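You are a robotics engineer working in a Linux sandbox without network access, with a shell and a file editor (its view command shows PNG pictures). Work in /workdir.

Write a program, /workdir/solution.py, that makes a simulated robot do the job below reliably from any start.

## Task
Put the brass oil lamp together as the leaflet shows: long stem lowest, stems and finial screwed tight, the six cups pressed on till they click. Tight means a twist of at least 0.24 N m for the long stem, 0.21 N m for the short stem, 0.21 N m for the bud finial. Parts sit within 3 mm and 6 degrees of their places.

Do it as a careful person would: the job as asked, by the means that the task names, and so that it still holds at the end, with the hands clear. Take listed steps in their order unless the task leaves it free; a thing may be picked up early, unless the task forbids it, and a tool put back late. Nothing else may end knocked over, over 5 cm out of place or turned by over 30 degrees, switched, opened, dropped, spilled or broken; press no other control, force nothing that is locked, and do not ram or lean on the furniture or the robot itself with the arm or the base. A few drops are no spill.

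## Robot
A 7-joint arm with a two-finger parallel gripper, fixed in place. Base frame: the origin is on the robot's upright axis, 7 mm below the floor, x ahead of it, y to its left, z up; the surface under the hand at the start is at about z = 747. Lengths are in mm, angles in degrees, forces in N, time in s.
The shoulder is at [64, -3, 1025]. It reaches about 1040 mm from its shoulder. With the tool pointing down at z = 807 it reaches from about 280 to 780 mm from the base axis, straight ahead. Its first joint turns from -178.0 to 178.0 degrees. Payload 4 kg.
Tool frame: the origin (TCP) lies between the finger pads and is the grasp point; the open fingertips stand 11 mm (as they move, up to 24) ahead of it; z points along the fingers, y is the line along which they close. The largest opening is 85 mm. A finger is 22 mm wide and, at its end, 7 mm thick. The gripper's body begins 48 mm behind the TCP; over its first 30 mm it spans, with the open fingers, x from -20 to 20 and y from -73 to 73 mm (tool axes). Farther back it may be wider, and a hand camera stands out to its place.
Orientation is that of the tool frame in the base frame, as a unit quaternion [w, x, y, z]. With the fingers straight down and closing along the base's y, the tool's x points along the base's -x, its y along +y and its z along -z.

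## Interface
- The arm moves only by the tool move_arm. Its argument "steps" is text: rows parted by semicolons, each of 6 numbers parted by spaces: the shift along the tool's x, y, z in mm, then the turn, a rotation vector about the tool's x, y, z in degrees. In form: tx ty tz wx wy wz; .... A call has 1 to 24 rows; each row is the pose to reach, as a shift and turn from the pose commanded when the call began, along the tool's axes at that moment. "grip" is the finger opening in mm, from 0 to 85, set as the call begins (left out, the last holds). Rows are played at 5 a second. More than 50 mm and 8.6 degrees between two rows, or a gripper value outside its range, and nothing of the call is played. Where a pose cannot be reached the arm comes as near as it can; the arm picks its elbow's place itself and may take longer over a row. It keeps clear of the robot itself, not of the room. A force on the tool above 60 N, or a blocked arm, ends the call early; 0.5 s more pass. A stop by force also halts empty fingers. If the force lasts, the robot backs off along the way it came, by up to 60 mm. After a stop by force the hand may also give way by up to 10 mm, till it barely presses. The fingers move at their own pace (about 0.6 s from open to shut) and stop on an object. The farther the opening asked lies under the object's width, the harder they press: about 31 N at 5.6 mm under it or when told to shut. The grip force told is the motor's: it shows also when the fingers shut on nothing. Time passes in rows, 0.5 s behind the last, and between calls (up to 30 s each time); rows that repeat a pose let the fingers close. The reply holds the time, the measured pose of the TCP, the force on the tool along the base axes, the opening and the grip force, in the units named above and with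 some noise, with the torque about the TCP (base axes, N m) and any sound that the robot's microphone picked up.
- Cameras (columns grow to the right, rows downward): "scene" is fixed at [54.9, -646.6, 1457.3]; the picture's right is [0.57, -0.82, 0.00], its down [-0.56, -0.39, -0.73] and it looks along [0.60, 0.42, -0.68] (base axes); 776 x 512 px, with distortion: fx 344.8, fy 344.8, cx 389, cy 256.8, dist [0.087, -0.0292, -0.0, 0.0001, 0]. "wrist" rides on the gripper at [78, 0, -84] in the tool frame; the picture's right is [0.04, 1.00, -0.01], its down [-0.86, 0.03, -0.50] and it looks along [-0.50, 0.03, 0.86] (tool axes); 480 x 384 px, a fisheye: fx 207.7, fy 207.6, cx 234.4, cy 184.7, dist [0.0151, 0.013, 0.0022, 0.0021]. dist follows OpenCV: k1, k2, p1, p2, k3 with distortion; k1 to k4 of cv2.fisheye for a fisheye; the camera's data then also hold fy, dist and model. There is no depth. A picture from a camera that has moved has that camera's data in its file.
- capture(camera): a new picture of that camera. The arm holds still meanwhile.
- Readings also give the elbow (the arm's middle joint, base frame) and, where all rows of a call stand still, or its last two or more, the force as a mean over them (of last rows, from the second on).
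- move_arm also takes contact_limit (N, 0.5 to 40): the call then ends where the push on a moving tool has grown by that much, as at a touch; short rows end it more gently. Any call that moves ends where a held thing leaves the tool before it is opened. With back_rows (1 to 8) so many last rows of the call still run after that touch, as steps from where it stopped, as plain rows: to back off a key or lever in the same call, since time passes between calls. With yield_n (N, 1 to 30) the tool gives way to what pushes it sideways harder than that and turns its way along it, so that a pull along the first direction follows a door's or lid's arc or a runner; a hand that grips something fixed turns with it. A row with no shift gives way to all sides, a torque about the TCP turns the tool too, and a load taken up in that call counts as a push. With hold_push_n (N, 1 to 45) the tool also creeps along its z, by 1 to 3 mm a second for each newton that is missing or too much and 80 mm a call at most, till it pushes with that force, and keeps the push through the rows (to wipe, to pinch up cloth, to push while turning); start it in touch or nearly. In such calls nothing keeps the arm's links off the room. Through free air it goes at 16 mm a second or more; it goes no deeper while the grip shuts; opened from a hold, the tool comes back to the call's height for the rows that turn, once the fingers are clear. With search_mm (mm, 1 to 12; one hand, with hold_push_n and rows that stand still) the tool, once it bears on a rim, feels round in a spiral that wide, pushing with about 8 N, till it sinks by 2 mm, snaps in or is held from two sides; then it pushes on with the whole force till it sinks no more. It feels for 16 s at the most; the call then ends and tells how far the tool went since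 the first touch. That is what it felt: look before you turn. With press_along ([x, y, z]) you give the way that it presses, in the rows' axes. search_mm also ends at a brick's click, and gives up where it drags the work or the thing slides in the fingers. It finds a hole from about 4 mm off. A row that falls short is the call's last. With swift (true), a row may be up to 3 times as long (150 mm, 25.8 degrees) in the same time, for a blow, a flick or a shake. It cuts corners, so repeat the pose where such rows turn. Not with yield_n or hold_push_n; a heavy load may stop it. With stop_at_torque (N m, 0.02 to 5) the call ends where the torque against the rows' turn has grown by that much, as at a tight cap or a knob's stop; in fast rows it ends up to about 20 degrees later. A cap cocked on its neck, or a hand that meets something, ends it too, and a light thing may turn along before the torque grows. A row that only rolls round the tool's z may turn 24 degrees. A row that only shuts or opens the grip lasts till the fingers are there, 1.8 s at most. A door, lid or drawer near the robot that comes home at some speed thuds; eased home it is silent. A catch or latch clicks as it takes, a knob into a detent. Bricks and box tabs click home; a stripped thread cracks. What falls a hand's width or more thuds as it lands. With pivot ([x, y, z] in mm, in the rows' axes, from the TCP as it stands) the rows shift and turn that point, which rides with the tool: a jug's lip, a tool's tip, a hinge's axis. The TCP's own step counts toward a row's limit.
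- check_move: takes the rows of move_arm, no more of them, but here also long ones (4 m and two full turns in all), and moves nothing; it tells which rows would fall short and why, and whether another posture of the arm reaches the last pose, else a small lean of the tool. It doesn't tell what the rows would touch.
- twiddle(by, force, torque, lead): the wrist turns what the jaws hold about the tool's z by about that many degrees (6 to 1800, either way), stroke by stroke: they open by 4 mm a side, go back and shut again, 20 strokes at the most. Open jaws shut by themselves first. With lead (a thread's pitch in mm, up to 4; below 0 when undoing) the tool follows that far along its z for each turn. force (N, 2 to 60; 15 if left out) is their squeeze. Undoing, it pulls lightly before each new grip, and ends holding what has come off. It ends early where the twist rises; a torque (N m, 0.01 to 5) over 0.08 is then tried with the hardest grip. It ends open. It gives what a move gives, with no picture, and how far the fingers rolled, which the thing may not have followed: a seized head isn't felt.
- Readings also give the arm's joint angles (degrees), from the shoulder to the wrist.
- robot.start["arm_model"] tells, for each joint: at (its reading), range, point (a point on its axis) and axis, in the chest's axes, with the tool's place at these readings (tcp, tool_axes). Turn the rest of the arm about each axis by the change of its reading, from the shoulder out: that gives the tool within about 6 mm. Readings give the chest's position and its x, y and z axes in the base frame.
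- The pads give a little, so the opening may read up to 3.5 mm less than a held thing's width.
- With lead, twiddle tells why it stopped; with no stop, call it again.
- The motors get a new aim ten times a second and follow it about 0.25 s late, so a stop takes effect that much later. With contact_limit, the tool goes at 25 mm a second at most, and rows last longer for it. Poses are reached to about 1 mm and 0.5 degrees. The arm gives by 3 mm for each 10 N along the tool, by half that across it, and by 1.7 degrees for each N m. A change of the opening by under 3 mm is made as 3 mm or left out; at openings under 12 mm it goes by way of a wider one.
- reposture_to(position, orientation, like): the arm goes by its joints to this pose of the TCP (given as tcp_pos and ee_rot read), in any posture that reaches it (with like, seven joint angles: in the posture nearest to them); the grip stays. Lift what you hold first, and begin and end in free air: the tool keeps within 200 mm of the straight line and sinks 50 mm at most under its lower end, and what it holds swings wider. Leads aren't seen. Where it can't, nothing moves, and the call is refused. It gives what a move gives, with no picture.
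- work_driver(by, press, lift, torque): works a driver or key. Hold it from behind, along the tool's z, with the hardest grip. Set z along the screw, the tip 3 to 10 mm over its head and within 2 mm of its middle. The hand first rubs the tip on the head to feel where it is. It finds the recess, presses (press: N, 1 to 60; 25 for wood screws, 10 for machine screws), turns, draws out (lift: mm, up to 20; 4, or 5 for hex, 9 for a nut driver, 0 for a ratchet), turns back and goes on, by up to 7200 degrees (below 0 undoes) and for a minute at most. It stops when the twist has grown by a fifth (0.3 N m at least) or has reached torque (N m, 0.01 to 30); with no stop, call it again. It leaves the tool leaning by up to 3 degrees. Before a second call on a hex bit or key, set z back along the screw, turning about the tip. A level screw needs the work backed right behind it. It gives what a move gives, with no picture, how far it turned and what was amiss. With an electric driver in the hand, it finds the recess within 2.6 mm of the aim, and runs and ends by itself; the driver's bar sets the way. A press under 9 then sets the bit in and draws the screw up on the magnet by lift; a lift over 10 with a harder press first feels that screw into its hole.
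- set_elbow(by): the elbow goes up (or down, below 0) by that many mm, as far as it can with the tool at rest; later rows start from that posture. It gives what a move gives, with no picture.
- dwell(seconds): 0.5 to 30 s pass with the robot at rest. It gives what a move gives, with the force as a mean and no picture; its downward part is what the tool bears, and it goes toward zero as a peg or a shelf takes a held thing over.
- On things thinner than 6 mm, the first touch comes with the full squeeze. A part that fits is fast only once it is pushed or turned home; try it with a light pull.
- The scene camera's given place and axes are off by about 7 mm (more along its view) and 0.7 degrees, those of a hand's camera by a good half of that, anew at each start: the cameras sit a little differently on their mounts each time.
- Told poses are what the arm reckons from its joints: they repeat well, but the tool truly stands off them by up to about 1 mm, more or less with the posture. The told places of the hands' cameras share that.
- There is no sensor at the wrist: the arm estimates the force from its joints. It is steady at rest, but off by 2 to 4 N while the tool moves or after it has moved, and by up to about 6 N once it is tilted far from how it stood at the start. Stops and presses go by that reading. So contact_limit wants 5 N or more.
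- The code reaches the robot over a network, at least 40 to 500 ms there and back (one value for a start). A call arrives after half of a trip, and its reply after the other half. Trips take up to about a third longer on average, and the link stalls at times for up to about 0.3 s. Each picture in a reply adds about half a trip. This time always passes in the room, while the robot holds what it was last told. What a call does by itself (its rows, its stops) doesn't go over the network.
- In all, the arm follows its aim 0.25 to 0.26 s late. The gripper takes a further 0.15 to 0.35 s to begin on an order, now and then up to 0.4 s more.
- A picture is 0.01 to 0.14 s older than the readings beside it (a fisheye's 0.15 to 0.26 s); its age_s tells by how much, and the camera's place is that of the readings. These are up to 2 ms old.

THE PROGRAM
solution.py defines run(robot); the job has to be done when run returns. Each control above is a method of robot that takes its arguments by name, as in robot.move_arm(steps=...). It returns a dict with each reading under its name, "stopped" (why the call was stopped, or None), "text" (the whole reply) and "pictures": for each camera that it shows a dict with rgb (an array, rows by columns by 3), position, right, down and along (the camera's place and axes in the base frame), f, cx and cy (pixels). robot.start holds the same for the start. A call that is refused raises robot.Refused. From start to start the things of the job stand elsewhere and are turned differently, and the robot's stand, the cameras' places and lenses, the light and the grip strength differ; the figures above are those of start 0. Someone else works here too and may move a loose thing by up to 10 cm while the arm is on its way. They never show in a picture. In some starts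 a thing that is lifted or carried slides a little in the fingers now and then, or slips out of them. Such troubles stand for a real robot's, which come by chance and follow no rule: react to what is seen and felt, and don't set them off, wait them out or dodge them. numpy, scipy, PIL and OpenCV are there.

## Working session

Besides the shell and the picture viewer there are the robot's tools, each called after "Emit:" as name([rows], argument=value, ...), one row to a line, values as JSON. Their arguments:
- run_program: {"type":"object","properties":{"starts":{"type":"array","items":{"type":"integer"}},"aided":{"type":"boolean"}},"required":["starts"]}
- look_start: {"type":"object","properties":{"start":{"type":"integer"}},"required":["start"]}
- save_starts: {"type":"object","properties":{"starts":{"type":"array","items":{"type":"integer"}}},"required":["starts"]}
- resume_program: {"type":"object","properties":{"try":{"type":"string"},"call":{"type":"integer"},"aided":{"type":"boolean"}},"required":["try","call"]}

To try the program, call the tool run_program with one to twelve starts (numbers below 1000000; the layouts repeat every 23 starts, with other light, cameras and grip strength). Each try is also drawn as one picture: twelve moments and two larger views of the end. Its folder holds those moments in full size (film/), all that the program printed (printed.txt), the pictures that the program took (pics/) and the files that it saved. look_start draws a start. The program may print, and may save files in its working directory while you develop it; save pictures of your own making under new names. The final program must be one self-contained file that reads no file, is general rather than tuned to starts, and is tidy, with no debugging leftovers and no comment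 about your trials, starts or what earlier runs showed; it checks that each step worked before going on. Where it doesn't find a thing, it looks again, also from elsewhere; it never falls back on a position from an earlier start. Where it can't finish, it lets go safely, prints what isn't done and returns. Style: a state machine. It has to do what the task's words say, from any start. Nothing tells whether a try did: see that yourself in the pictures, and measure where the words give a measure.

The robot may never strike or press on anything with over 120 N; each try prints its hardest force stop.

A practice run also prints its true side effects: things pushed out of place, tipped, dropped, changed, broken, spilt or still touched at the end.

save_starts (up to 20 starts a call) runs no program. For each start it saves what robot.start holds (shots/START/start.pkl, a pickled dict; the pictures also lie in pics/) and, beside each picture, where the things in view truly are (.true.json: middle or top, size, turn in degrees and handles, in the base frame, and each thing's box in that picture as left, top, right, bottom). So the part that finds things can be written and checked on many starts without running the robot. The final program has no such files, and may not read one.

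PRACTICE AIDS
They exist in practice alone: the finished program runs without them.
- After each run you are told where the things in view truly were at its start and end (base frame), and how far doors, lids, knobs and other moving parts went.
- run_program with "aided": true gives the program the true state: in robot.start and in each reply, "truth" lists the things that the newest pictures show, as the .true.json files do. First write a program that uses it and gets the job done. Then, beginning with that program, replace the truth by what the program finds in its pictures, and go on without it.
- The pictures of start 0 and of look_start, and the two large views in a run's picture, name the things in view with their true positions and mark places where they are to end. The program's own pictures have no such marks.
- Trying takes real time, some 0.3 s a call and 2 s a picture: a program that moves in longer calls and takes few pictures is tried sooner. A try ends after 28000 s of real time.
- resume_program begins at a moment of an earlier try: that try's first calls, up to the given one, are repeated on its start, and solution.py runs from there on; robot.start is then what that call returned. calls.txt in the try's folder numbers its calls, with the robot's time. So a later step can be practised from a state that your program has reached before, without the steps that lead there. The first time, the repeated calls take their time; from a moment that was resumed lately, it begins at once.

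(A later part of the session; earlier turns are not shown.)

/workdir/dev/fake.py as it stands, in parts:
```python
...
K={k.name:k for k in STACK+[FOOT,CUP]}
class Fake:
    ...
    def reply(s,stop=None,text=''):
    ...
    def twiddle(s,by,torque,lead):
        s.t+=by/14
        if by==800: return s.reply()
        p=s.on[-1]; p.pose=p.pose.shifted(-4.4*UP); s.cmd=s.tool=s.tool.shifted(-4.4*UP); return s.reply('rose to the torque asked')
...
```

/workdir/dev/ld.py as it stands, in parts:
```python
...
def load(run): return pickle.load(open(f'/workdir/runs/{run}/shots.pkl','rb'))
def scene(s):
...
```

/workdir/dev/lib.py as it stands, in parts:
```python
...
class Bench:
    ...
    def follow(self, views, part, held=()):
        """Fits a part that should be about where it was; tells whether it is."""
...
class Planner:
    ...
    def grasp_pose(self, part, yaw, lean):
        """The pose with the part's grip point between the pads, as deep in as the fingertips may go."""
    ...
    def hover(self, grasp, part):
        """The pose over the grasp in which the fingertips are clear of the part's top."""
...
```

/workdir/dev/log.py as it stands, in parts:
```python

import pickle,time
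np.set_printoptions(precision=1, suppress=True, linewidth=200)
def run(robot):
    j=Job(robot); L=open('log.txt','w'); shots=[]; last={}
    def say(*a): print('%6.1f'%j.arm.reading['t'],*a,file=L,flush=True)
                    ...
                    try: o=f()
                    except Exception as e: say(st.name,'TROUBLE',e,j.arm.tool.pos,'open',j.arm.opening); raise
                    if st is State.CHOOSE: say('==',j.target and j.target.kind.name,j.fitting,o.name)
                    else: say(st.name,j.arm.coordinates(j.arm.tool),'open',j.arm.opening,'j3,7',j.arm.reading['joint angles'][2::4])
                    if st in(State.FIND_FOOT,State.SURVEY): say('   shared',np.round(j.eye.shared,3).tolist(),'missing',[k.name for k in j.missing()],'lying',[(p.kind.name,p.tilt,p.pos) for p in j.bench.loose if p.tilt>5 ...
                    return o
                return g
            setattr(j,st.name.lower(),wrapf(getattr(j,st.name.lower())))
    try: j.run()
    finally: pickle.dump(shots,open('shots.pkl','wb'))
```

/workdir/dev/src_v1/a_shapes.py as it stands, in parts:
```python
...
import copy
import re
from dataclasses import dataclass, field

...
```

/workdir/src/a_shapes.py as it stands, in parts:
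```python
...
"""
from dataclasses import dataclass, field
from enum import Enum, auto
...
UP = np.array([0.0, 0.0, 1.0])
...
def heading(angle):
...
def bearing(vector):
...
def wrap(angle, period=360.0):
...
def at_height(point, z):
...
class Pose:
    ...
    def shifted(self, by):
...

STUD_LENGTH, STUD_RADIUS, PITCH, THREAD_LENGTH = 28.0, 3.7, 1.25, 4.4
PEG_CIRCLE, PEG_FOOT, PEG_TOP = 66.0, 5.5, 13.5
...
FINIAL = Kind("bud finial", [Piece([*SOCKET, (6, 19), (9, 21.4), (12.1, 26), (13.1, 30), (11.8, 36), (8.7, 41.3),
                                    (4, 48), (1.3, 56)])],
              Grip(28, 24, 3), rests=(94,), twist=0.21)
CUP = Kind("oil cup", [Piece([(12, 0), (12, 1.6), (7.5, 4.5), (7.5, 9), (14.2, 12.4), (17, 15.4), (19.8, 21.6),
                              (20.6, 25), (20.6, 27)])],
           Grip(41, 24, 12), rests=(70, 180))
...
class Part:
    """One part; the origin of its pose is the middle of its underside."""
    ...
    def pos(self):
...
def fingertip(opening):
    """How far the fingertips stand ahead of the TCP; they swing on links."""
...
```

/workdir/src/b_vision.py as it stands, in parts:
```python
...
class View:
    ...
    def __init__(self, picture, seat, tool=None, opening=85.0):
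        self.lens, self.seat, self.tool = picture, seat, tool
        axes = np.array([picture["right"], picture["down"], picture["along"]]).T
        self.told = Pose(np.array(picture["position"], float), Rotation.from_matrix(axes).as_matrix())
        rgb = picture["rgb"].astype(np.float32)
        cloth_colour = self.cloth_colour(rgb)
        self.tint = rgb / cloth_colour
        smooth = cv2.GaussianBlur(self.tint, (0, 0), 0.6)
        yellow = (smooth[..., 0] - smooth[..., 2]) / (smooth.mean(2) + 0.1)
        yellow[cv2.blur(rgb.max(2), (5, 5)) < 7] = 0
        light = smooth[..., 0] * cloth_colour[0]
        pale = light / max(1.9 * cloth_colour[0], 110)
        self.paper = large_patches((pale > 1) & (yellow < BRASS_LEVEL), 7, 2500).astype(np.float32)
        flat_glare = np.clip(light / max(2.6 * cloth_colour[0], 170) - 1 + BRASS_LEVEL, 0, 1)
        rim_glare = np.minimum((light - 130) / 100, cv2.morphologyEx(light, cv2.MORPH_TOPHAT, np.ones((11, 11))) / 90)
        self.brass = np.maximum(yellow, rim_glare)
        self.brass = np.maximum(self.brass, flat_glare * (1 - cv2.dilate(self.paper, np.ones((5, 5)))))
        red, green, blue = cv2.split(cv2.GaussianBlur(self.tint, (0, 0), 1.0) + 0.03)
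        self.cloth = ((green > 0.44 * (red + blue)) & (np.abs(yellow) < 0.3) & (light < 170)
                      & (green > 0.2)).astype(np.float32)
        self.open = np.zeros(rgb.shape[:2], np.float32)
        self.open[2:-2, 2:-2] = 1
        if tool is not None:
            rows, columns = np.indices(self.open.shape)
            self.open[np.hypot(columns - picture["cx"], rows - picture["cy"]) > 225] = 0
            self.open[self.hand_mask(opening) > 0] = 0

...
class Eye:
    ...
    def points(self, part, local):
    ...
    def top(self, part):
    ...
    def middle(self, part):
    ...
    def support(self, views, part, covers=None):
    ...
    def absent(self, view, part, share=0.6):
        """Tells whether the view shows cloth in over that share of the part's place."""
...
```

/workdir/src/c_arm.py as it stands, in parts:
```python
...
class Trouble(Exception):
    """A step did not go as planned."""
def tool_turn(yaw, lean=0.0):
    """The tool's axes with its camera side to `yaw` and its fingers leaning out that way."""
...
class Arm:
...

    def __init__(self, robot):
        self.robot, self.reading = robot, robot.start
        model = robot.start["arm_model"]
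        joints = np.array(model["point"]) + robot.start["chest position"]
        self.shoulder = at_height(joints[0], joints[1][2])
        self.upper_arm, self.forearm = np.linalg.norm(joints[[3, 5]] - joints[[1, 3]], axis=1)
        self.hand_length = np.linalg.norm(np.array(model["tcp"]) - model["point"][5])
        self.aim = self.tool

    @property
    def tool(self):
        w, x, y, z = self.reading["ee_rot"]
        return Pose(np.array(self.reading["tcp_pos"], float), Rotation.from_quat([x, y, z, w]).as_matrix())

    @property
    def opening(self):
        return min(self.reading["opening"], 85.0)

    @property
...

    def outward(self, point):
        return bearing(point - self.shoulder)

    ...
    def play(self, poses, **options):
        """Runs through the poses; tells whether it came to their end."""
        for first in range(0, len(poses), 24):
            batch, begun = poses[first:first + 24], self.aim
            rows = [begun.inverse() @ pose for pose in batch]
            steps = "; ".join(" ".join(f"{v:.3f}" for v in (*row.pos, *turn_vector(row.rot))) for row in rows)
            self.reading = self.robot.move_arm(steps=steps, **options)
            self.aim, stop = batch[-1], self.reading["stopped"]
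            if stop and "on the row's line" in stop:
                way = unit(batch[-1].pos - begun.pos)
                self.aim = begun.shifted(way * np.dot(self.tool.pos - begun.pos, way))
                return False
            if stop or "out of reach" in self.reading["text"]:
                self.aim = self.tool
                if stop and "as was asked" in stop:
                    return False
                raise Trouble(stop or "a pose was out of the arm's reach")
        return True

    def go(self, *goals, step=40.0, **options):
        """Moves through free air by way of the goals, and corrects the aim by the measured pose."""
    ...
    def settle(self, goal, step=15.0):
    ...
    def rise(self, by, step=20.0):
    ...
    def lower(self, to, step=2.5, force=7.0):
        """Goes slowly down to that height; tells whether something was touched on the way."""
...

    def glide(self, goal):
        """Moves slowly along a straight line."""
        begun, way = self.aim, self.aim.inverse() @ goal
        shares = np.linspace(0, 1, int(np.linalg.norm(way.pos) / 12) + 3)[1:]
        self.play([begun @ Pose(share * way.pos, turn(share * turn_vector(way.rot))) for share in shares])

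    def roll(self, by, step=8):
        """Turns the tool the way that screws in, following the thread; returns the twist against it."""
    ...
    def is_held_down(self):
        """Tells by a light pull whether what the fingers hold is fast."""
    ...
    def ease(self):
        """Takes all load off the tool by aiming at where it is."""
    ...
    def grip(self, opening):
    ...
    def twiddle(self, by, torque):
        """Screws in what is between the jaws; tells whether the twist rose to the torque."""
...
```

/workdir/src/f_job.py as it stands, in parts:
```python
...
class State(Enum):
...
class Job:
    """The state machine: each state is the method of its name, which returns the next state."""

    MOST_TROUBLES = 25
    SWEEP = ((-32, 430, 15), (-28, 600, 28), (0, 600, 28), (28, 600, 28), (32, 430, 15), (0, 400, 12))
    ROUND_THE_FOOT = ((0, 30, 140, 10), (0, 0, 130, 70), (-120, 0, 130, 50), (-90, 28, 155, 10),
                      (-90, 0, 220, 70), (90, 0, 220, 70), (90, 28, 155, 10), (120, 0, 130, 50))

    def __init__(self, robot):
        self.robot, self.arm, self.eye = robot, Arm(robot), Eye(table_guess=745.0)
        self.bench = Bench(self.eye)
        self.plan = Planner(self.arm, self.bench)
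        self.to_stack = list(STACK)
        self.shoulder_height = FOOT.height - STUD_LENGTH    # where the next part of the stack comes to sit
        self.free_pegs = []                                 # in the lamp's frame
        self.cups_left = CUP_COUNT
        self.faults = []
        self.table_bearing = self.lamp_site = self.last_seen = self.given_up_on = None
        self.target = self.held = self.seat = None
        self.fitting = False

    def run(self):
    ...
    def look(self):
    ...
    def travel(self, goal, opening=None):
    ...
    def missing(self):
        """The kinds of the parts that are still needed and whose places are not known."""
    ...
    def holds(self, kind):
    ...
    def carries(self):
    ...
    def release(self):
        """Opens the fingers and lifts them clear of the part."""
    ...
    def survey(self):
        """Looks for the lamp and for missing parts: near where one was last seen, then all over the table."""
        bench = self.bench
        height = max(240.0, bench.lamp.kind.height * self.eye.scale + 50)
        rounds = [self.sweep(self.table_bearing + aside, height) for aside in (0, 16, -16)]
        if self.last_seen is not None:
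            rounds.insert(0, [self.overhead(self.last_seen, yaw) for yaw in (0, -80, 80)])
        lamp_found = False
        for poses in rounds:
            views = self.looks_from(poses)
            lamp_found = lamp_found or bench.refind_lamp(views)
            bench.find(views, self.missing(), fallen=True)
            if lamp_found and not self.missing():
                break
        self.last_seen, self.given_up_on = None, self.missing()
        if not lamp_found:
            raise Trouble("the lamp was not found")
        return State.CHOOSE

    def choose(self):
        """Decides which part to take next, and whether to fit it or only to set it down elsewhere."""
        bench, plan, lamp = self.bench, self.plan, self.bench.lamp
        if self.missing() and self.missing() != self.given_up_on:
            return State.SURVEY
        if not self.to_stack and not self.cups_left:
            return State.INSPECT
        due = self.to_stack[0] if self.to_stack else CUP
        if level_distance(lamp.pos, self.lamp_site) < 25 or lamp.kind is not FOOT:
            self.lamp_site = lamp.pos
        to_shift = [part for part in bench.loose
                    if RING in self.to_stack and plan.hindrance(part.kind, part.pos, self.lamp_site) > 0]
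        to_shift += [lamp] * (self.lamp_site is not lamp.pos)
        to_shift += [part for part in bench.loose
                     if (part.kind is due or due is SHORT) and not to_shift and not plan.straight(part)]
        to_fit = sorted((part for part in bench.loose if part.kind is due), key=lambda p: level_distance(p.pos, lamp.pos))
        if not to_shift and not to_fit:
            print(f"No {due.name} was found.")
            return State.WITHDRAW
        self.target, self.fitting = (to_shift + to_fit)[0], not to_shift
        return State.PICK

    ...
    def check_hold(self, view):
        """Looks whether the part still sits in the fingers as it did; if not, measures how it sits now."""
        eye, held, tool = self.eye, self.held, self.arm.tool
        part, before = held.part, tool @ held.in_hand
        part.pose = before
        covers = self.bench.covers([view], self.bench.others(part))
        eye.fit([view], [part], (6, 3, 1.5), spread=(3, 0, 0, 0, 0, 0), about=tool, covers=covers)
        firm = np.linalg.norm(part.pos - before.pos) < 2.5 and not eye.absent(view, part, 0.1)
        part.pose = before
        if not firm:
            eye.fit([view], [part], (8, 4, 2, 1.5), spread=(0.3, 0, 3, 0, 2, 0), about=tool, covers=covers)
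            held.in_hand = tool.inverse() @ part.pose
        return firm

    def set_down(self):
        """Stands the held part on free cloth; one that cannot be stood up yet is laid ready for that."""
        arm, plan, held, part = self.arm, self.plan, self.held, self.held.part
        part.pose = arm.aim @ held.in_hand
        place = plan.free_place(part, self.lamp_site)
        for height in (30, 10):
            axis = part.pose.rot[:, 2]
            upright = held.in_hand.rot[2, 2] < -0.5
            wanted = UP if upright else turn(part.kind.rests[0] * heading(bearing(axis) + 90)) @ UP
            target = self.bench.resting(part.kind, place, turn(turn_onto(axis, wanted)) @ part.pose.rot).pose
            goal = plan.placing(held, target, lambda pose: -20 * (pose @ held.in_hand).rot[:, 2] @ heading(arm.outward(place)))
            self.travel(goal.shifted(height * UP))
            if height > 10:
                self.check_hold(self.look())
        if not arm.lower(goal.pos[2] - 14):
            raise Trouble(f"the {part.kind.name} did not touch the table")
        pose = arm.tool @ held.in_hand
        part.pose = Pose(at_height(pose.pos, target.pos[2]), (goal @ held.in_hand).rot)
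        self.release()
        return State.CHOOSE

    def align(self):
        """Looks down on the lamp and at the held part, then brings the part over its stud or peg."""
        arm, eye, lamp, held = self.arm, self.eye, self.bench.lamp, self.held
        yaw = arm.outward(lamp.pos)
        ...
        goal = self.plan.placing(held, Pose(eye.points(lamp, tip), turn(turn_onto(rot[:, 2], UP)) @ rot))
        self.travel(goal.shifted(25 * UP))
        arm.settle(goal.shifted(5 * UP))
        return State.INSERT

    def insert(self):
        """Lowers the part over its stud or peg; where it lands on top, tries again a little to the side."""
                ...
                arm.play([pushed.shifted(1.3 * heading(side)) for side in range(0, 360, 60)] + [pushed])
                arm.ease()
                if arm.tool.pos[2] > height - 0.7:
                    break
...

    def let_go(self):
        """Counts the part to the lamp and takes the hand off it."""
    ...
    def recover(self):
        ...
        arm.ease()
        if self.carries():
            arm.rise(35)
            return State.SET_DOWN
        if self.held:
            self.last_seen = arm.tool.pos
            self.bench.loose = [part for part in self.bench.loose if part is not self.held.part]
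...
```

View /tmp/m.png

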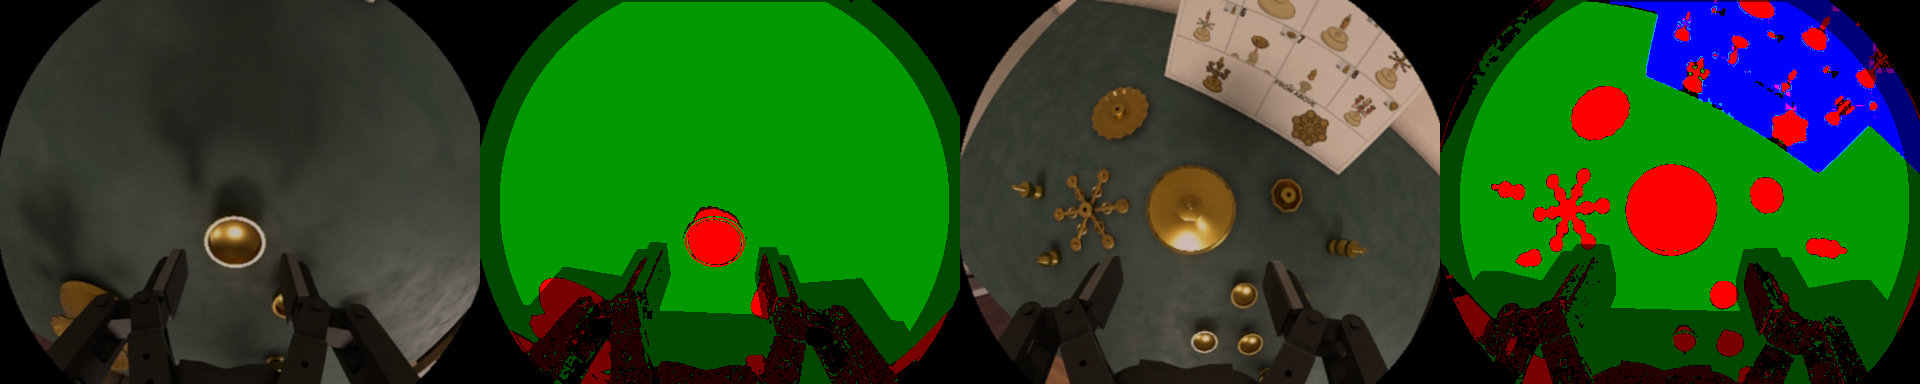

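```bash
cd /workdir/dev && cat > t_fol.py <<'EOF'
from ld import *
import re,glob,collections
R=collections.defaultdict(list)
for run in sorted(glob.glob('../runs/'+sys.argv[1]+'*')):
    S=load(run.split('/')[-1])
    for l in open(run+'/log.txt'):
        m=re.search(r'follow #(\d+) (.*?) (True|False).*sup (\S+)',l)
        if m and 0<float(m.group(4)) and int(m.group(1))<90:
            s=S[int(m.group(1))]
            if s['state'] not in('PICK','ALIGN'): continue
            eye,b,v=scene(s); n=m.group(2)
            p=b.lamp if 'lamp' in n else min(b.loose,key=lambda q:np.linalg.norm(q.pos-s['target'][1][0]))
            ok=b.follow([v],p,[Part(K[s['held'][0]],v.tool@Pose(*s['held'][1]))] if s['held'] else [])
            c=eye.middle(p); e=min([(c-t['centre'])*[1,1,0] for t in s['T'] if n in t['name']],key=np.linalg.norm)@tool_turn(bearing(v.tool.rot[:,0]))
            R[n].append([e[0],e[1],eye.support([v],p),ok])
np.set_printoptions(precision=2)
for n,r in R.items(): r=np.array(r); print('%-12s'%n,len(r),'mean',r.mean(0),'sd',r.std(0)[:2],'max',abs(r[:,:2]).max(0),'minsup %.2f'%r[:,2].min())
EOF
export OMP_NUM_THREADS=1; python3 t_fol.py 026
cd ../src && python3 - <<'EOF'
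def rep(a,b):
    global p
    assert p.count(a)==1,a
    p=p.replace(a,b)
def span(a,b,new):
    global p
    i=p.index(a); j=p.index(b,i); p=p[:i]+new+p[j:]
p=open('b_vision.py').read()
rep("""        self.brass = np.maximum(yellow, rim_glare)
        self.brass = np.maximum(self.brass, flat_glare * (1 - cv2.dilate(self.paper, np.ones((5, 5)))))
""","""        glare = np.maximum(rim_glare, flat_glare * (1 - cv2.dilate(self.paper, np.ones((5, 5)))))
        self.brass = cv2.morphologyEx(np.maximum(yellow, glare), cv2.MORPH_CLOSE, np.ones((3, 3)))
""")
open('b_vision.py','w').write(p)

p=open('c_arm.py').read()
span("    @property\n    def clicked","    def outward","")
rep("        self.aim = self.tool\n\n    @property\n    def tool","        self.aim, self.clicked = self.tool, False\n\n    @property\n    def tool")
rep("""            if stop and "on the row's line" in stop:""","""            self.clicked |= bool(re.search("heard.*(snap|click)", self.reading["text"]))
            if stop and "on the row's line" in stop:""")
open('c_arm.py','w').write(p)
p=open('a_shapes.py').read()
rep("from dataclasses","import re\nfrom dataclasses")
rep("STUD_LENGTH, STUD_RADIUS, PITCH, THREAD_LENGTH = 28.0, 3.7, 1.25, 4.4","STUD_LENGTH, STUD_RADIUS, PITCH = 28.0, 3.7, 1.25")
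open('a_shapes.py','w').write(p)

p=open('f_job.py').read()
rep("MOST_TROUBLES = 25","MOST_TROUBLES = 12")
rep("\n    def __init__(self, robot):\n        self.robot, self.arm,","""    SEARCH = ((0, 0), (2.6, 0), (2.6, 180), (0, 0), (2.6, 60), (2.6, 240), (2.6, 120), (2.6, 300), (5, 0), (0, 0),
              *((5, angle) for angle in (180, 30, 210, 330, 150, 60, 240, 300, 120, 90, 270)))

    def __init__(self, robot):
        self.robot, self.arm,""")
rep("        self.fitting = False\n","        self.fitting = self.unsure = False\n")
rep("        self.last_seen, self.given_up_on = None, self.missing()\n","        self.last_seen, self.given_up_on, self.unsure = None, self.missing(), False\n")
rep("        if self.missing() and self.missing() != self.given_up_on:","        if self.unsure or (self.missing() and self.missing() != self.given_up_on):")
rep("np.linalg.norm(part.pos - before.pos) < 2.5 and not eye.absent(view, part, 0.1)","np.linalg.norm(part.pos - before.pos) < 4 and not eye.absent(view, part, 0.15)")
rep("for height in (30, 10):","for height in (35, 14):")
rep("if height > 10:","if height > 14:")
rep("        self.travel(goal.shifted(25 * UP))\n        arm.settle(goal.shifted(5 * UP))","        self.travel(goal.shifted(28 * UP))\n        arm.settle(goal.shifted(11 * UP))")
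span("    def insert(self)","    def let_go",'''    def seat_height(self):
        """The TCP's height when the held part is home."""
        aim = self.arm.aim
        return self.eye.points(self.bench.lamp, self.seat)[2] + aim.pos[2] - (aim @ self.held.in_hand).pos[2]

    def insert(self):
        """Lowers the part over its stud or peg; where it lands on top, tries again a little to the side."""
        arm, kind = self.arm, self.held.part.kind
        over, home, highest = arm.aim, self.seat_height(), -np.inf
        arm.clicked = False
        for radius, angle in self.SEARCH:
            if arm.aim is not over:
                arm.go(Pose(at_height(arm.aim.pos, over.pos[2]), arm.aim.rot))
                arm.go(over.shifted(radius * over.rot @ heading(angle)))
            height = arm.work_down(home - 9)
            highest = max(highest, height)
            if not self.holds(kind) or height < home - 5:
                raise Trouble(f"the {kind.name} did not meet the lamp")
            if kind.twist:
                arm.press(10)
                arm.roll(80)
                arm.ease()
                on = arm.is_held_down()
            elif kind is CUP:
                on = arm.clicked or height < max(home + 3.3, highest - 3.5)
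            else:
                on = height < home + 12
            if on:
                self.held.part.pose = arm.tool @ self.held.in_hand
                return State.SCREW if kind.twist else State.PRESS if kind is CUP else State.LET_GO
        raise Trouble(f"the {kind.name} would not go on")

    def tighten(self, torque):
        """Twists the part up to that torque while pushing the lamp onto the cloth; returns the twist that it took."""
        arm = self.arm
        arm.go(Pose(arm.aim.pos, tool_turn(arm.outward(arm.aim.pos) + np.clip(arm.reading["joint angles"][6], -90, 90))))
        unloaded, twists = arm.twist, [0.0]
        arm.grip(0)
        arm.press(16)
        for _ in range(12):
            twists = sorted([*twists, arm.roll(2) - unloaded])
            if twists[-2] > torque:
                break
        arm.ease()
        return twists[-2]

    def screw(self):
        """Runs the part down its thread till the twist rises, then tightens it."""
        arm, part = self.arm, self.held.part
        to_go = (arm.tool.pos[2] - self.seat_height()) / PITCH * 360
        enough, twist = 1.6 * part.kind.twist, 0.0
        arm.grip(arm.opening + 9)
        arm.settle(Pose(at_height(part.pos, arm.tool.pos[2]), tool_turn(arm.outward(part.pos))))
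        for _ in range(9):
            stopped = arm.twiddle(float(np.clip(to_go + 200, 360, 800)), 1.4 * part.kind.twist)
            to_go -= 800
            if stopped or to_go < -200:
                earlier, twist = twist, self.tighten(2.2 * part.kind.twist)
                if twist > enough and (stopped or earlier > enough):
                    print(f"The {part.kind.name} took a twist of {twist:.2f} N m.")
                    return State.LET_GO
        self.faults.append(f"the {part.kind.name} did not come tight")
        return State.LET_GO

    def press(self):
        """Presses the cup home till it clicks; if it slides in the fingers, with the shut fingers in its bowl."""
        arm, cup = self.arm, self.held.part
        arm.press(52, give=3)
        arm.ease()
        if arm.clicked:
            return State.LET_GO
        cup.pose = Pose(at_height(cup.pos, self.eye.points(self.bench.lamp, self.seat)[2]))
        over = Pose(self.eye.top(cup) + (fingertip(0) + 10) * UP, tool_turn(bearing(arm.aim.rot[:, 0])))
        arm.grip(arm.opening + 10)
        arm.go(over)
        arm.grip(0)
        for force in (52, 57):
            if not arm.clicked:
                if not arm.lower(over.pos[2] - 36):
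                    raise Trouble("the cup has come off its peg")
                arm.press(force)
                arm.ease()
                arm.go(over)
        if not arm.clicked:
            self.faults.append("a cup did not click")
        return State.LET_GO

''')
span("        arm.ease()\n        if self.carries():","        if self.held:\n            self.last_seen","""        self.unsure = True
        arm.ease()
        if self.carries() and not arm.is_held_down():
            arm.rise(35)
            return State.SET_DOWN
""")
rep("        if self.carries():\n            self.set_down()\n        self.held = None\n","""        if self.carries() and not self.arm.is_held_down():
            self.set_down()
        if self.held:
            self.release()
""")
open('f_job.py','w').write(p)

p=open('c_arm.py').read()
rep("    def glide(self",'''    def work_down(self, to):
        """Lowers what is held till it bears, and stirs it as long as that lets it sink; returns the TCP's height."""
        for _ in range(3):
            if not self.lower(to):
                break
            height, pushed = self.tool.pos[2], self.aim.shifted(-3.5 * UP)
            self.play([pushed.shifted(1.1 * heading(side)) for side in range(0, 360, 60)] + [pushed])
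            self.ease()
            if self.tool.pos[2] > height - 1.2:
                break
        return self.tool.pos[2]

    def glide(self''')
open('c_arm.py','w').write(p)

p=open('../dev/log.py').read()
rep("    try: j.run()\n",'''    def loosen():
        a=j.arm; lamp=j.bench.lamp
        def Y(): j.look(); d={t['name']:t['yaw'] for t in last['T']}; y=[d.get(n,np.nan) for n in('lamp foot','long stem','short stem','bud finial')]; return [y[0]]+[wrap(q) for q in np.diff(y)]
        f=Part(FINIAL,Pose(j.eye.top(lamp)-FINIAL.height*j.eye.scale*UP)); g=j.plan.grasp_pose(f,a.outward(f.pos)-50,0)
        j.travel(j.plan.hover(g,f),45); a.settle(g.shifted(30*UP)); a.lower(g.pos[2]+1); say('loosen',Y(),a.twist); a.grip(0)
        for F in (0,10,20,35):
            a.press(F); tw=[ro(-3) for _ in range(6)]; say('loosen',F,tw,Y())
        a.ease(); a.grip(45); a.rise(70)
    def guard(f):
        def g(*a,**k):
            if j.arm.reading['t']>2200: raise RuntimeError('too long')
            return f(*a,**k)
        return g
    j.arm.lower=guard(j.arm.lower)
    try:
        j.run()
        if last['T'] and not j.to_stack and LOOSEN: loosen()
''')
p=p.replace("import pickle,time\n","import pickle,time\nLOOSEN=True\n")
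open('../dev/log.py','w').write(p)
p=open('../dev/fake.py').read()
rep("if by==800: return s.reply()","s.tw=not getattr(s,'tw',0)\n        if s.tw: return s.reply()")
open('../dev/fake.py','w').write(p)
EOF
cd ../dev; ./mk.sh; python3 fake.py 8 & python3 t_fol.py 026; wait
```

```text
oil cup      18 mean [0.01 0.35 0.77 0.94] sd [0.44 0.34] max [0.91 0.87] minsup 0.32
lamp foot    12 mean [0.04 0.01 0.91 1.  ] sd [0.32 0.53] max [0.6  1.21] minsup 0.81
drip pan     11 mean [ 0.14 -0.01  0.78  1.  ] sd [0.46 0.3 ] max [1.05 0.52] minsup 0.55
long stem    9 mean [ 0.23 -0.06  0.94  1.  ] sd [0.57 0.46] max [1.14 0.77] minsup 0.74
lamp         72 mean [-0.02 -0.07  0.94  1.  ] sd [0.6  0.66] max [1.82 1.47] minsup 0.85
branch ring  10 mean [-0.08  0.    0.68  1.  ] sd [0.74 0.53] max [1.46 0.9 ] minsup 0.57
short stem   9 mean [ 0.02 -0.25  0.91  1.  ] sd [0.57 0.42] max [1.03 0.86] minsup 0.76
crown dish   7 mean [0.22 0.12 0.9  1.  ] sd [0.34 0.5 ] max [0.69 1.04] minsup 0.72
bud finial   44 mean [ 0.19 -0.09  0.83  1.  ] sd [0.54 0.66] max [1.95 2.59] minsup 0.46
oil cup      18 mean [-0.04  0.35  0.81  1.  ] sd [0.41 0.34] max [0.86 0.87] minsup 0.62
lamp foot    12 mean [0.03 0.01 0.9  1.  ] sd [0.32 0.53] max [0.6  1.21] minsup 0.81
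drip pan     11 mean [ 0.14 -0.01  0.79  1.  ] sd [0.45 0.3 ] max [1.03 0.52] minsup 0.55
long stem    9 mean [ 0.23 -0.06  0.93  1.  ] sd [0.57 0.46] max [1.14 0.8 ] minsup 0.73
lamp         72 mean [-0.02 -0.07  0.94  1.  ] sd [0.6  0.66] max [1.82 1.48] minsup 0.85
branch ring  10 mean [-0.09  0.    0.68  1.  ] sd [0.75 0.53] max [1.47 0.91] minsup 0.57
short stem   9 mean [ 0.06 -0.25  0.92  1.  ] sd [0.56 0.42] max [1.03 0.87] minsup 0.80
crown dish   7 mean [0.22 0.12 0.91 1.  ] sd [0.34 0.5 ] max [0.69 1.04] minsup 0.72
bud finial   44 mean [ 0.16 -0.1   0.85  1.  ] sd [0.54 0.64] max [1.94 2.53] minsup 0.57
The long stem took a twist of 0.50 N m.
The short stem took a twist of 0.50 N m.
The bud finial took a twist of 0.50 N m.
The lamp is put together.
8 t 937 calls 318 pics 74 cpu 73 on 13 setdowns 5 surveys 0 room 2.4 branch ring hand 316 site [439.3 349.7 743.1]
```

```bash
cd /workdir && ls && ls runs | tail -20 && wc -l src/* dev/lib.py dev/log.py && cat dev/mk.sh
```

```text
dev
pics
runs
shots
solution.py
src
start0
015_start17
016_start17
017_start17
018_start17
018_start7
019_start17
019_start7
020_start17
020_start6
021_start6
022_start17
023_start6
024_start6
025_start17
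026_start26
026_start29
026_start30
026_start33
026_start43
026_start8
   260 src/a_shapes.py
   314 src/b_vision.py
   219 src/c_arm.py
   115 src/d_find.py
   134 src/e_plan.py
   450 src/f_job.py
  1492 dev/lib.py
    85 dev/log.py
  3069 total
#!/bin/bash
cd /workdir/src; cat [a-z]_*.py > ../dev/lib.py
```

```bash
cd /workdir && cat src/f_job.py
```

```text
# --------------------------------------------------------------------------- the job

class State(Enum):
    FIND_FOOT = auto()
    SURVEY = auto()
    CHOOSE = auto()
    PICK = auto()
    SLIDE = auto()
    SET_DOWN = auto()
    ALIGN = auto()
    INSERT = auto()
    SCREW = auto()
    PRESS = auto()
    LET_GO = auto()
    INSPECT = auto()
    RECOVER = auto()
    WITHDRAW = auto()
    END = auto()


@dataclass
class Held:
    """A part in the fingers, with its pose in the tool frame."""
    part: Part
    in_hand: Pose


class Job:
    """The state machine: each state is the method of its name, which returns the next state."""

    MOST_TROUBLES = 12
    SWEEP = ((-32, 430, 15), (-28, 600, 28), (0, 600, 28), (28, 600, 28), (32, 430, 15), (0, 400, 12))
    ROUND_THE_FOOT = ((0, 30, 140, 10), (0, 0, 130, 70), (-120, 0, 130, 50), (-90, 28, 155, 10),
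                      (-90, 0, 220, 70), (90, 0, 220, 70), (90, 28, 155, 10), (120, 0, 130, 50))
    SEARCH = ((0, 0), (2.6, 0), (2.6, 180), (0, 0), (2.6, 60), (2.6, 240), (2.6, 120), (2.6, 300), (5, 0), (0, 0),
              *((5, angle) for angle in (180, 30, 210, 330, 150, 60, 240, 300, 120, 90, 270)))

    def __init__(self, robot):
        self.robot, self.arm, self.eye = robot, Arm(robot), Eye(table_guess=745.0)
        self.bench = Bench(self.eye)
        self.plan = Planner(self.arm, self.bench)
        self.to_stack = list(STACK)
        self.shoulder_height = FOOT.height - STUD_LENGTH    # where the next part of the stack comes to sit
        self.free_pegs = []                                 # in the lamp's frame
        self.cups_left = CUP_COUNT
        self.faults = []
        self.table_bearing = self.lamp_site = self.last_seen = self.given_up_on = None
        self.target = self.held = self.seat = None
        self.fitting = self.unsure = False

    def run(self):
        state, troubles = State.FIND_FOOT, 0
        while state is not State.END:
            try:
                state = getattr(self, state.name.lower())()
            except (Trouble, self.robot.Refused) as trouble:
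                print(f"{state.name}: {trouble}")
                troubles += 1
                if state is State.WITHDRAW:
                    state = State.END
                else:
                    state = State.RECOVER if troubles < self.MOST_TROUBLES else State.WITHDRAW
        undone = [f"the {kind.name} is not on" for kind in self.to_stack] + self.faults
        undone += [f"{self.cups_left} of the cups are not on"] * (self.cups_left > 0)
        print("Not done: " + "; ".join(undone) if undone else "The lamp is put together.")

    # ---- looking and moving

    def look(self):
        picture = self.robot.capture(camera="wrist")["pictures"]["wrist"]
        view = View(picture, self.eye.seat, self.arm.tool, self.arm.opening)
        self.bench.forget_moved(view, self.held and self.held.part)
        return view

    def travel(self, goal, opening=None):
        way = self.plan.way(goal, opening or self.arm.opening, self.held)
        self.arm.go(*way, step=30.0 if self.held else 45.0, **({"grip": float(opening)} if opening else {}))

    def sweep(self, direction, height=240.0):
        """Poses from which the wrist camera sees the table on both sides of that direction."""
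        return [self.arm.drawn_in(Pose(at_height(self.arm.shoulder + reach * heading(direction + aside),
                                                 self.eye.table + height), tool_turn(direction + aside, lean)))
                for aside, reach, lean in self.SWEEP]

    def looks_from(self, poses):
        views = []
        for pose in poses:
            if self.lamp_site is None:
                self.arm.go(pose)
            else:
                self.travel(pose, 85)
            views.append(self.look())
        return views

    def overhead(self, place, yaw=0.0):
        """A pose clear of the lamp's top from which the camera looks down on that place."""
        yaw += self.arm.outward(place)
        height = self.eye.table + 150
        if level_distance(place, self.bench.lamp.pos) < 280:
            height = max(height, self.eye.top(self.bench.lamp)[2] + 45)
        place = place - 40 * heading(yaw)
        place += max(330 - self.arm.range_of(place), 0) * heading(self.arm.outward(place))
        return self.arm.drawn_in(Pose(at_height(place, height), tool_turn(yaw)))

    def missing(self):
        """The kinds of the parts that are still needed and whose places are not known."""
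        kinds = self.to_stack + [CUP] * self.cups_left
        for part in self.bench.loose:
            kinds.remove(part.kind)
        return kinds

    def holds(self, kind):
        return abs(self.arm.opening + 1 - kind.grip.width * self.eye.scale) < 4.5

    def carries(self):
        return self.held is not None and self.held.part is not self.bench.lamp and self.holds(self.held.part.kind)

    def release(self):
        """Opens the fingers and lifts them clear of the part."""
        part = self.held.part
        self.arm.grip(part.kind.grip.width * self.eye.scale + 10)
        self.held = None
        self.arm.rise(max(self.plan.hover(self.arm.aim, part).pos[2] - self.arm.aim.pos[2], 20))

    # ---- states

    def find_foot(self):
        """Finds the kit, and measures table, kit and camera from views all round the foot."""
        arm, eye, bench = self.arm, self.eye, self.bench
        scene = View(self.robot.capture(camera="scene")["pictures"]["scene"], np.zeros(6))
        directions = [arm.outward(place) for place, _ in TableMap([scene], eye.table + 15).lumps(20)[:1]]
        for direction in [*directions, 0, -50, 50]:
            poses = self.sweep(direction)
            arm.repose(poses[0])
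            views = self.looks_from(poses)
            if bench.find_foot(views):
                break
        else:
            raise Trouble("the lamp foot was not found")
        out, foot = arm.outward(bench.lamp.pos), bench.lamp.pos
        views += self.looks_from(
            arm.drawn_in(Pose(foot - back * heading(out + yaw) - 30 * bool(yaw) * heading(out) + height * UP,
                              tool_turn(out + yaw, lean))) for yaw, lean, height, back in self.ROUND_THE_FOOT)
        if not bench.find_foot(views):
            raise Trouble("the views of the lamp foot do not agree")
        bench.find(views, self.missing())
        eye.fit(views, bench.others(), (4, 2), calibrate=True)
        bench.chart(views, out)
        self.table_bearing = out
        self.lamp_site = self.plan.lamp_site()
        return State.CHOOSE

    def survey(self):
        """Looks for the lamp and for missing parts: near where one was last seen, then all over the table."""
        bench = self.bench
        height = max(240.0, bench.lamp.kind.height * self.eye.scale + 50)
        rounds = [self.sweep(self.table_bearing + aside, height) for aside in (0, 16, -16)]
        if self.last_seen is not None:
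            rounds.insert(0, [self.overhead(self.last_seen, yaw) for yaw in (0, -80, 80)])
        lamp_found = False
        for poses in rounds:
            views = self.looks_from(poses)
            lamp_found = lamp_found or bench.refind_lamp(views)
            bench.find(views, self.missing(), fallen=True)
            if lamp_found and not self.missing():
                break
        self.last_seen, self.given_up_on, self.unsure = None, self.missing(), False
        if not lamp_found:
            raise Trouble("the lamp was not found")
        return State.CHOOSE

    def choose(self):
        """Decides which part to take next, and whether to fit it or only to set it down elsewhere."""
        bench, plan, lamp = self.bench, self.plan, self.bench.lamp
        if self.unsure or (self.missing() and self.missing() != self.given_up_on):
            return State.SURVEY
        if not self.to_stack and not self.cups_left:
            return State.INSPECT
        due = self.to_stack[0] if self.to_stack else CUP
        if level_distance(lamp.pos, self.lamp_site) < 25 or lamp.kind is not FOOT:
            self.lamp_site = lamp.pos
        to_shift = [part for part in bench.loose
                    if RING in self.to_stack and plan.hindrance(part.kind, part.pos, self.lamp_site) > 0]
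        to_shift += [lamp] * (self.lamp_site is not lamp.pos)
        to_shift += [part for part in bench.loose
                     if (part.kind is due or due is SHORT) and not to_shift and not plan.straight(part)]
        to_fit = sorted((part for part in bench.loose if part.kind is due), key=lambda p: level_distance(p.pos, lamp.pos))
        if not to_shift and not to_fit:
            print(f"No {due.name} was found.")
            return State.WITHDRAW
        self.target, self.fitting = (to_shift + to_fit)[0], not to_shift
        return State.PICK

    def pick(self):
        """Hovers over the part till a close look shows it where it is expected, then takes it."""
        arm, eye, plan, part = self.arm, self.eye, self.plan, self.target
        self.last_seen = part.pos
        for _ in range(4):
            grasp, expected = plan.grasp(part), part.pos
            self.travel(plan.hover(grasp, part), plan.wide(part.kind))
            if not self.bench.follow([self.look()], part) or part not in self.bench.others():
                self.bench.loose = self.bench.others(part)[part is not self.bench.lamp:]
                raise Trouble(f"the {part.kind.name} is no longer in its place")
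            if level_distance(part.pos, expected) < 4:
                break
        grasp = grasp.shifted(part.pos - expected)
        arm.settle(plan.hover(grasp, part).shifted(-12 * UP))
        if arm.lower(grasp.pos[2], step=5.0):
            if arm.tool.pos[2] > grasp.pos[2] + 5:
                raise Trouble(f"the fingers met something on their way down to the {part.kind.name}")
            arm.go(arm.aim.shifted(1.5 * UP))
        arm.grip(0)
        if not self.holds(part.kind):
            raise Trouble(f"the fingers shut to {arm.opening} mm on the {part.kind.name}")
        across = arm.tool.rot[:, 1]
        centred = part.pose.shifted(across * (across @ (arm.tool.pos - eye.points(part, part.kind.grip.height * UP))))
        part.pose, view = centred, self.look()
        eye.fit([view], [part], (6, 3, 1.5), spread=(3, 0, 0, 0, 0, 0), about=Pose(part.pos, turn((bearing(across) + 90) * UP)))
        if level_distance(part.pos, centred.pos) > 6 or eye.absent(view, part, 0.2):
            raise Trouble(f"the {part.kind.name} does not sit well between the fingers")
        if not part.kind.hole:
            part.pose = centred.shifted((part.pos - centred.pos) / 2)
        self.held = Held(part, arm.tool.inverse() @ part.pose)
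        if part is self.bench.lamp:
            return State.SLIDE
        arm.rise(25, step=13.0)
        if not self.holds(part.kind):
            raise Trouble(f"the {part.kind.name} did not come up")
        return State.ALIGN if self.fitting and grasp.rot[2, 2] < -0.999 else State.SET_DOWN

    def slide(self):
        """Slides the foot to the lamp's site; it is too heavy for the outstretched arm to lift."""
        arm, foot = self.arm, self.held.part
        swing = turn((arm.outward(self.lamp_site) - arm.outward(foot.pos)) * UP)
        arm.glide(Pose(self.lamp_site, swing @ foot.pose.rot) @ self.held.in_hand.inverse())
        foot.pose = Pose(self.lamp_site)
        self.release()
        if not self.bench.follow([self.look()], foot):
            raise Trouble("the lamp foot did not come along")
        return State.CHOOSE

    def check_hold(self, view):
        """Looks whether the part still sits in the fingers as it did; if not, measures how it sits now."""
        eye, held, tool = self.eye, self.held, self.arm.tool
        part, before = held.part, tool @ held.in_hand
        part.pose = before
        covers = self.bench.covers([view], self.bench.others(part))
        eye.fit([view], [part], (6, 3, 1.5), spread=(3, 0, 0, 0, 0, 0), about=tool, covers=covers)
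        firm = np.linalg.norm(part.pos - before.pos) < 4 and not eye.absent(view, part, 0.15)
        part.pose = before
        if not firm:
            eye.fit([view], [part], (8, 4, 2, 1.5), spread=(0.3, 0, 3, 0, 2, 0), about=tool, covers=covers)
            held.in_hand = tool.inverse() @ part.pose
        return firm

    def set_down(self):
        """Stands the held part on free cloth; one that cannot be stood up yet is laid ready for that."""
        arm, plan, held, part = self.arm, self.plan, self.held, self.held.part
        part.pose = arm.aim @ held.in_hand
        place = plan.free_place(part, self.lamp_site)
        for height in (35, 14):
            axis = part.pose.rot[:, 2]
            upright = held.in_hand.rot[2, 2] < -0.5
            wanted = UP if upright else turn(part.kind.rests[0] * heading(bearing(axis) + 90)) @ UP
            target = self.bench.resting(part.kind, place, turn(turn_onto(axis, wanted)) @ part.pose.rot).pose
            goal = plan.placing(held, target, lambda pose: -20 * (pose @ held.in_hand).rot[:, 2] @ heading(arm.outward(place)))
            self.travel(goal.shifted(height * UP))
            if height > 14:
                self.check_hold(self.look())
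        if not arm.lower(goal.pos[2] - 14):
            raise Trouble(f"the {part.kind.name} did not touch the table")
        pose = arm.tool @ held.in_hand
        part.pose = Pose(at_height(pose.pos, target.pos[2]), (goal @ held.in_hand).rot)
        self.release()
        return State.CHOOSE

    def align(self):
        """Looks down on the lamp and at the held part, then brings the part over its stud or peg."""
        arm, eye, lamp, held = self.arm, self.eye, self.bench.lamp, self.held
        yaw = arm.outward(lamp.pos)
        yaw += np.clip(wrap(bearing(lamp.pos - arm.aim.pos) - yaw), -100, 100)
        height = max(eye.top(lamp)[2] + 25, eye.table + 130) + held.in_hand.pos[2]
        self.travel(arm.drawn_in(Pose(at_height(lamp.pos - 95 * heading(yaw), height), tool_turn(yaw))))
        view = self.look()
        if not self.bench.follow([view], lamp, [Part(held.part.kind, arm.tool @ held.in_hand)]):
            self.last_seen = lamp.pos
            raise Trouble("the lamp is no longer in its place")
        if not self.check_hold(view):
            print(f"The {held.part.kind.name} has slid in the fingers; taking it anew.")
            return State.SET_DOWN
        if held.part.kind is CUP:
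            self.seat = max(self.free_pegs, key=lambda peg: level_distance(eye.points(lamp, peg), arm.shoulder))
            tip = at_height(self.seat, self.seat[2] + PEG_TOP - PEG_FOOT)
        else:
            self.seat, tip = (0, 0, self.shoulder_height), lamp.kind.height * UP
        rot = held.part.pose.rot
        goal = self.plan.placing(held, Pose(eye.points(lamp, tip), turn(turn_onto(rot[:, 2], UP)) @ rot))
        self.travel(goal.shifted(28 * UP))
        arm.settle(goal.shifted(11 * UP))
        return State.INSERT

    def seat_height(self):
        """The TCP's height when the held part is home."""
        aim = self.arm.aim
        return self.eye.points(self.bench.lamp, self.seat)[2] + aim.pos[2] - (aim @ self.held.in_hand).pos[2]

    def insert(self):
        """Lowers the part over its stud or peg; where it lands on top, tries again a little to the side."""
        arm, kind = self.arm, self.held.part.kind
        over, home, highest = arm.aim, self.seat_height(), -np.inf
        arm.clicked = False
        for radius, angle in self.SEARCH:
            if arm.aim is not over:
                arm.go(Pose(at_height(arm.aim.pos, over.pos[2]), arm.aim.rot))
                arm.go(over.shifted(radius * over.rot @ heading(angle)))
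            height = arm.work_down(home - 9)
            highest = max(highest, height)
            if not self.holds(kind) or height < home - 5:
                raise Trouble(f"the {kind.name} did not meet the lamp")
            if kind.twist:
                arm.press(10)
                arm.roll(80)
                arm.ease()
                on = arm.is_held_down()
            elif kind is CUP:
                on = arm.clicked or height < max(home + 3.3, highest - 3.5)
            else:
                on = height < home + 12
            if on:
                self.held.part.pose = arm.tool @ self.held.in_hand
                return State.SCREW if kind.twist else State.PRESS if kind is CUP else State.LET_GO
        raise Trouble(f"the {kind.name} would not go on")

    def tighten(self, torque):
        """Twists the part up to that torque while pushing the lamp onto the cloth; returns the twist that it took."""
        arm = self.arm
        arm.go(Pose(arm.aim.pos, tool_turn(arm.outward(arm.aim.pos) + np.clip(arm.reading["joint angles"][6], -90, 90))))
        unloaded, twists = arm.twist, [0.0]
        arm.grip(0)
        arm.press(16)
        for _ in range(12):
            twists = sorted([*twists, arm.roll(2) - unloaded])
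            if twists[-2] > torque:
                break
        arm.ease()
        return twists[-2]

    def screw(self):
        """Runs the part down its thread till the twist rises, then tightens it."""
        arm, part = self.arm, self.held.part
        to_go = (arm.tool.pos[2] - self.seat_height()) / PITCH * 360
        enough, twist = 1.6 * part.kind.twist, 0.0
        arm.grip(arm.opening + 9)
        arm.settle(Pose(at_height(part.pos, arm.tool.pos[2]), tool_turn(arm.outward(part.pos))))
        for _ in range(9):
            stopped = arm.twiddle(float(np.clip(to_go + 200, 360, 800)), 1.4 * part.kind.twist)
            to_go -= 800
            if stopped or to_go < -200:
                earlier, twist = twist, self.tighten(2.2 * part.kind.twist)
                if twist > enough and (stopped or earlier > enough):
                    print(f"The {part.kind.name} took a twist of {twist:.2f} N m.")
                    return State.LET_GO
        self.faults.append(f"the {part.kind.name} did not come tight")
        return State.LET_GO

    def press(self):
        """Presses the cup home till it clicks; if it slides in the fingers, with the shut fingers in its bowl."""
        arm, cup = self.arm, self.held.part
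        arm.press(52, give=3)
        arm.ease()
        if arm.clicked:
            return State.LET_GO
        cup.pose = Pose(at_height(cup.pos, self.eye.points(self.bench.lamp, self.seat)[2]))
        over = Pose(self.eye.top(cup) + (fingertip(0) + 10) * UP, tool_turn(bearing(arm.aim.rot[:, 0])))
        arm.grip(arm.opening + 10)
        arm.go(over)
        arm.grip(0)
        for force in (52, 57):
            if not arm.clicked:
                if not arm.lower(over.pos[2] - 36):
                    raise Trouble("the cup has come off its peg")
                arm.press(force)
                arm.ease()
                arm.go(over)
        if not arm.clicked:
            self.faults.append("a cup did not click")
        return State.LET_GO

    def let_go(self):
        """Counts the part to the lamp and takes the hand off it."""
        lamp, part = self.bench.lamp, self.held.part
        spin = bearing((lamp.pose.inverse() @ part.pose).rot[:, 0])
        pose = Pose(np.array(self.seat, float), turn(spin * UP))
        lamp.kind = lamp.kind.joined(part.kind, pose)
        self.bench.loose = [other for other in self.bench.loose if other is not part]
        if part.kind is CUP:
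            self.free_pegs.remove(self.seat)
            self.cups_left -= 1
        else:
            self.to_stack.remove(part.kind)
            self.shoulder_height += part.kind.height - STUD_LENGTH * bool(part.kind.twist)
        if part.kind is RING:
            self.free_pegs = [tuple(pose.to_outer(PEG_CIRCLE * heading(a) + PEG_FOOT * UP)) for a in range(0, 360, 60)]
        self.release()
        if part.kind.twist:
            self.travel(self.overhead(lamp.pos))
            self.arm.raise_elbow()
            self.bench.follow([self.look()], lamp)
        return State.CHOOSE

    def inspect(self):
        """Looks whether the lamp shows all its parts."""
        lamp = self.bench.lamp
        views = self.looks_from([self.overhead(lamp.pos + aside * heading(self.arm.outward(lamp.pos) + 90))
                                 for aside in (-130, 130)])
        if not self.bench.refind_lamp(views):
            self.faults.append("the lamp does not look as it should")
        return State.WITHDRAW

    def recover(self):
        """Sets down what is still held, or lets go and looks where things are now."""
        arm = self.arm
        if self.lamp_site is None:
            return State.FIND_FOOT
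        self.unsure = True
        arm.ease()
        if self.carries() and not arm.is_held_down():
            arm.rise(35)
            return State.SET_DOWN
        if self.held:
            self.last_seen = arm.tool.pos
            self.bench.loose = [part for part in self.bench.loose if part is not self.held.part]
            self.held = None
        arm.grip(arm.opening + 15)
        arm.rise(40)
        return State.SURVEY

    def withdraw(self):
        """Ends with an empty hand, well clear of everything."""
        if self.carries() and not self.arm.is_held_down():
            self.set_down()
        if self.held:
            self.release()
        if self.lamp_site is not None:
            self.travel(self.sweep(self.table_bearing, self.bench.lamp.kind.height * self.eye.scale + 90)[-1], 85)
        return State.END


def run(robot):
    Job(robot).run()
```

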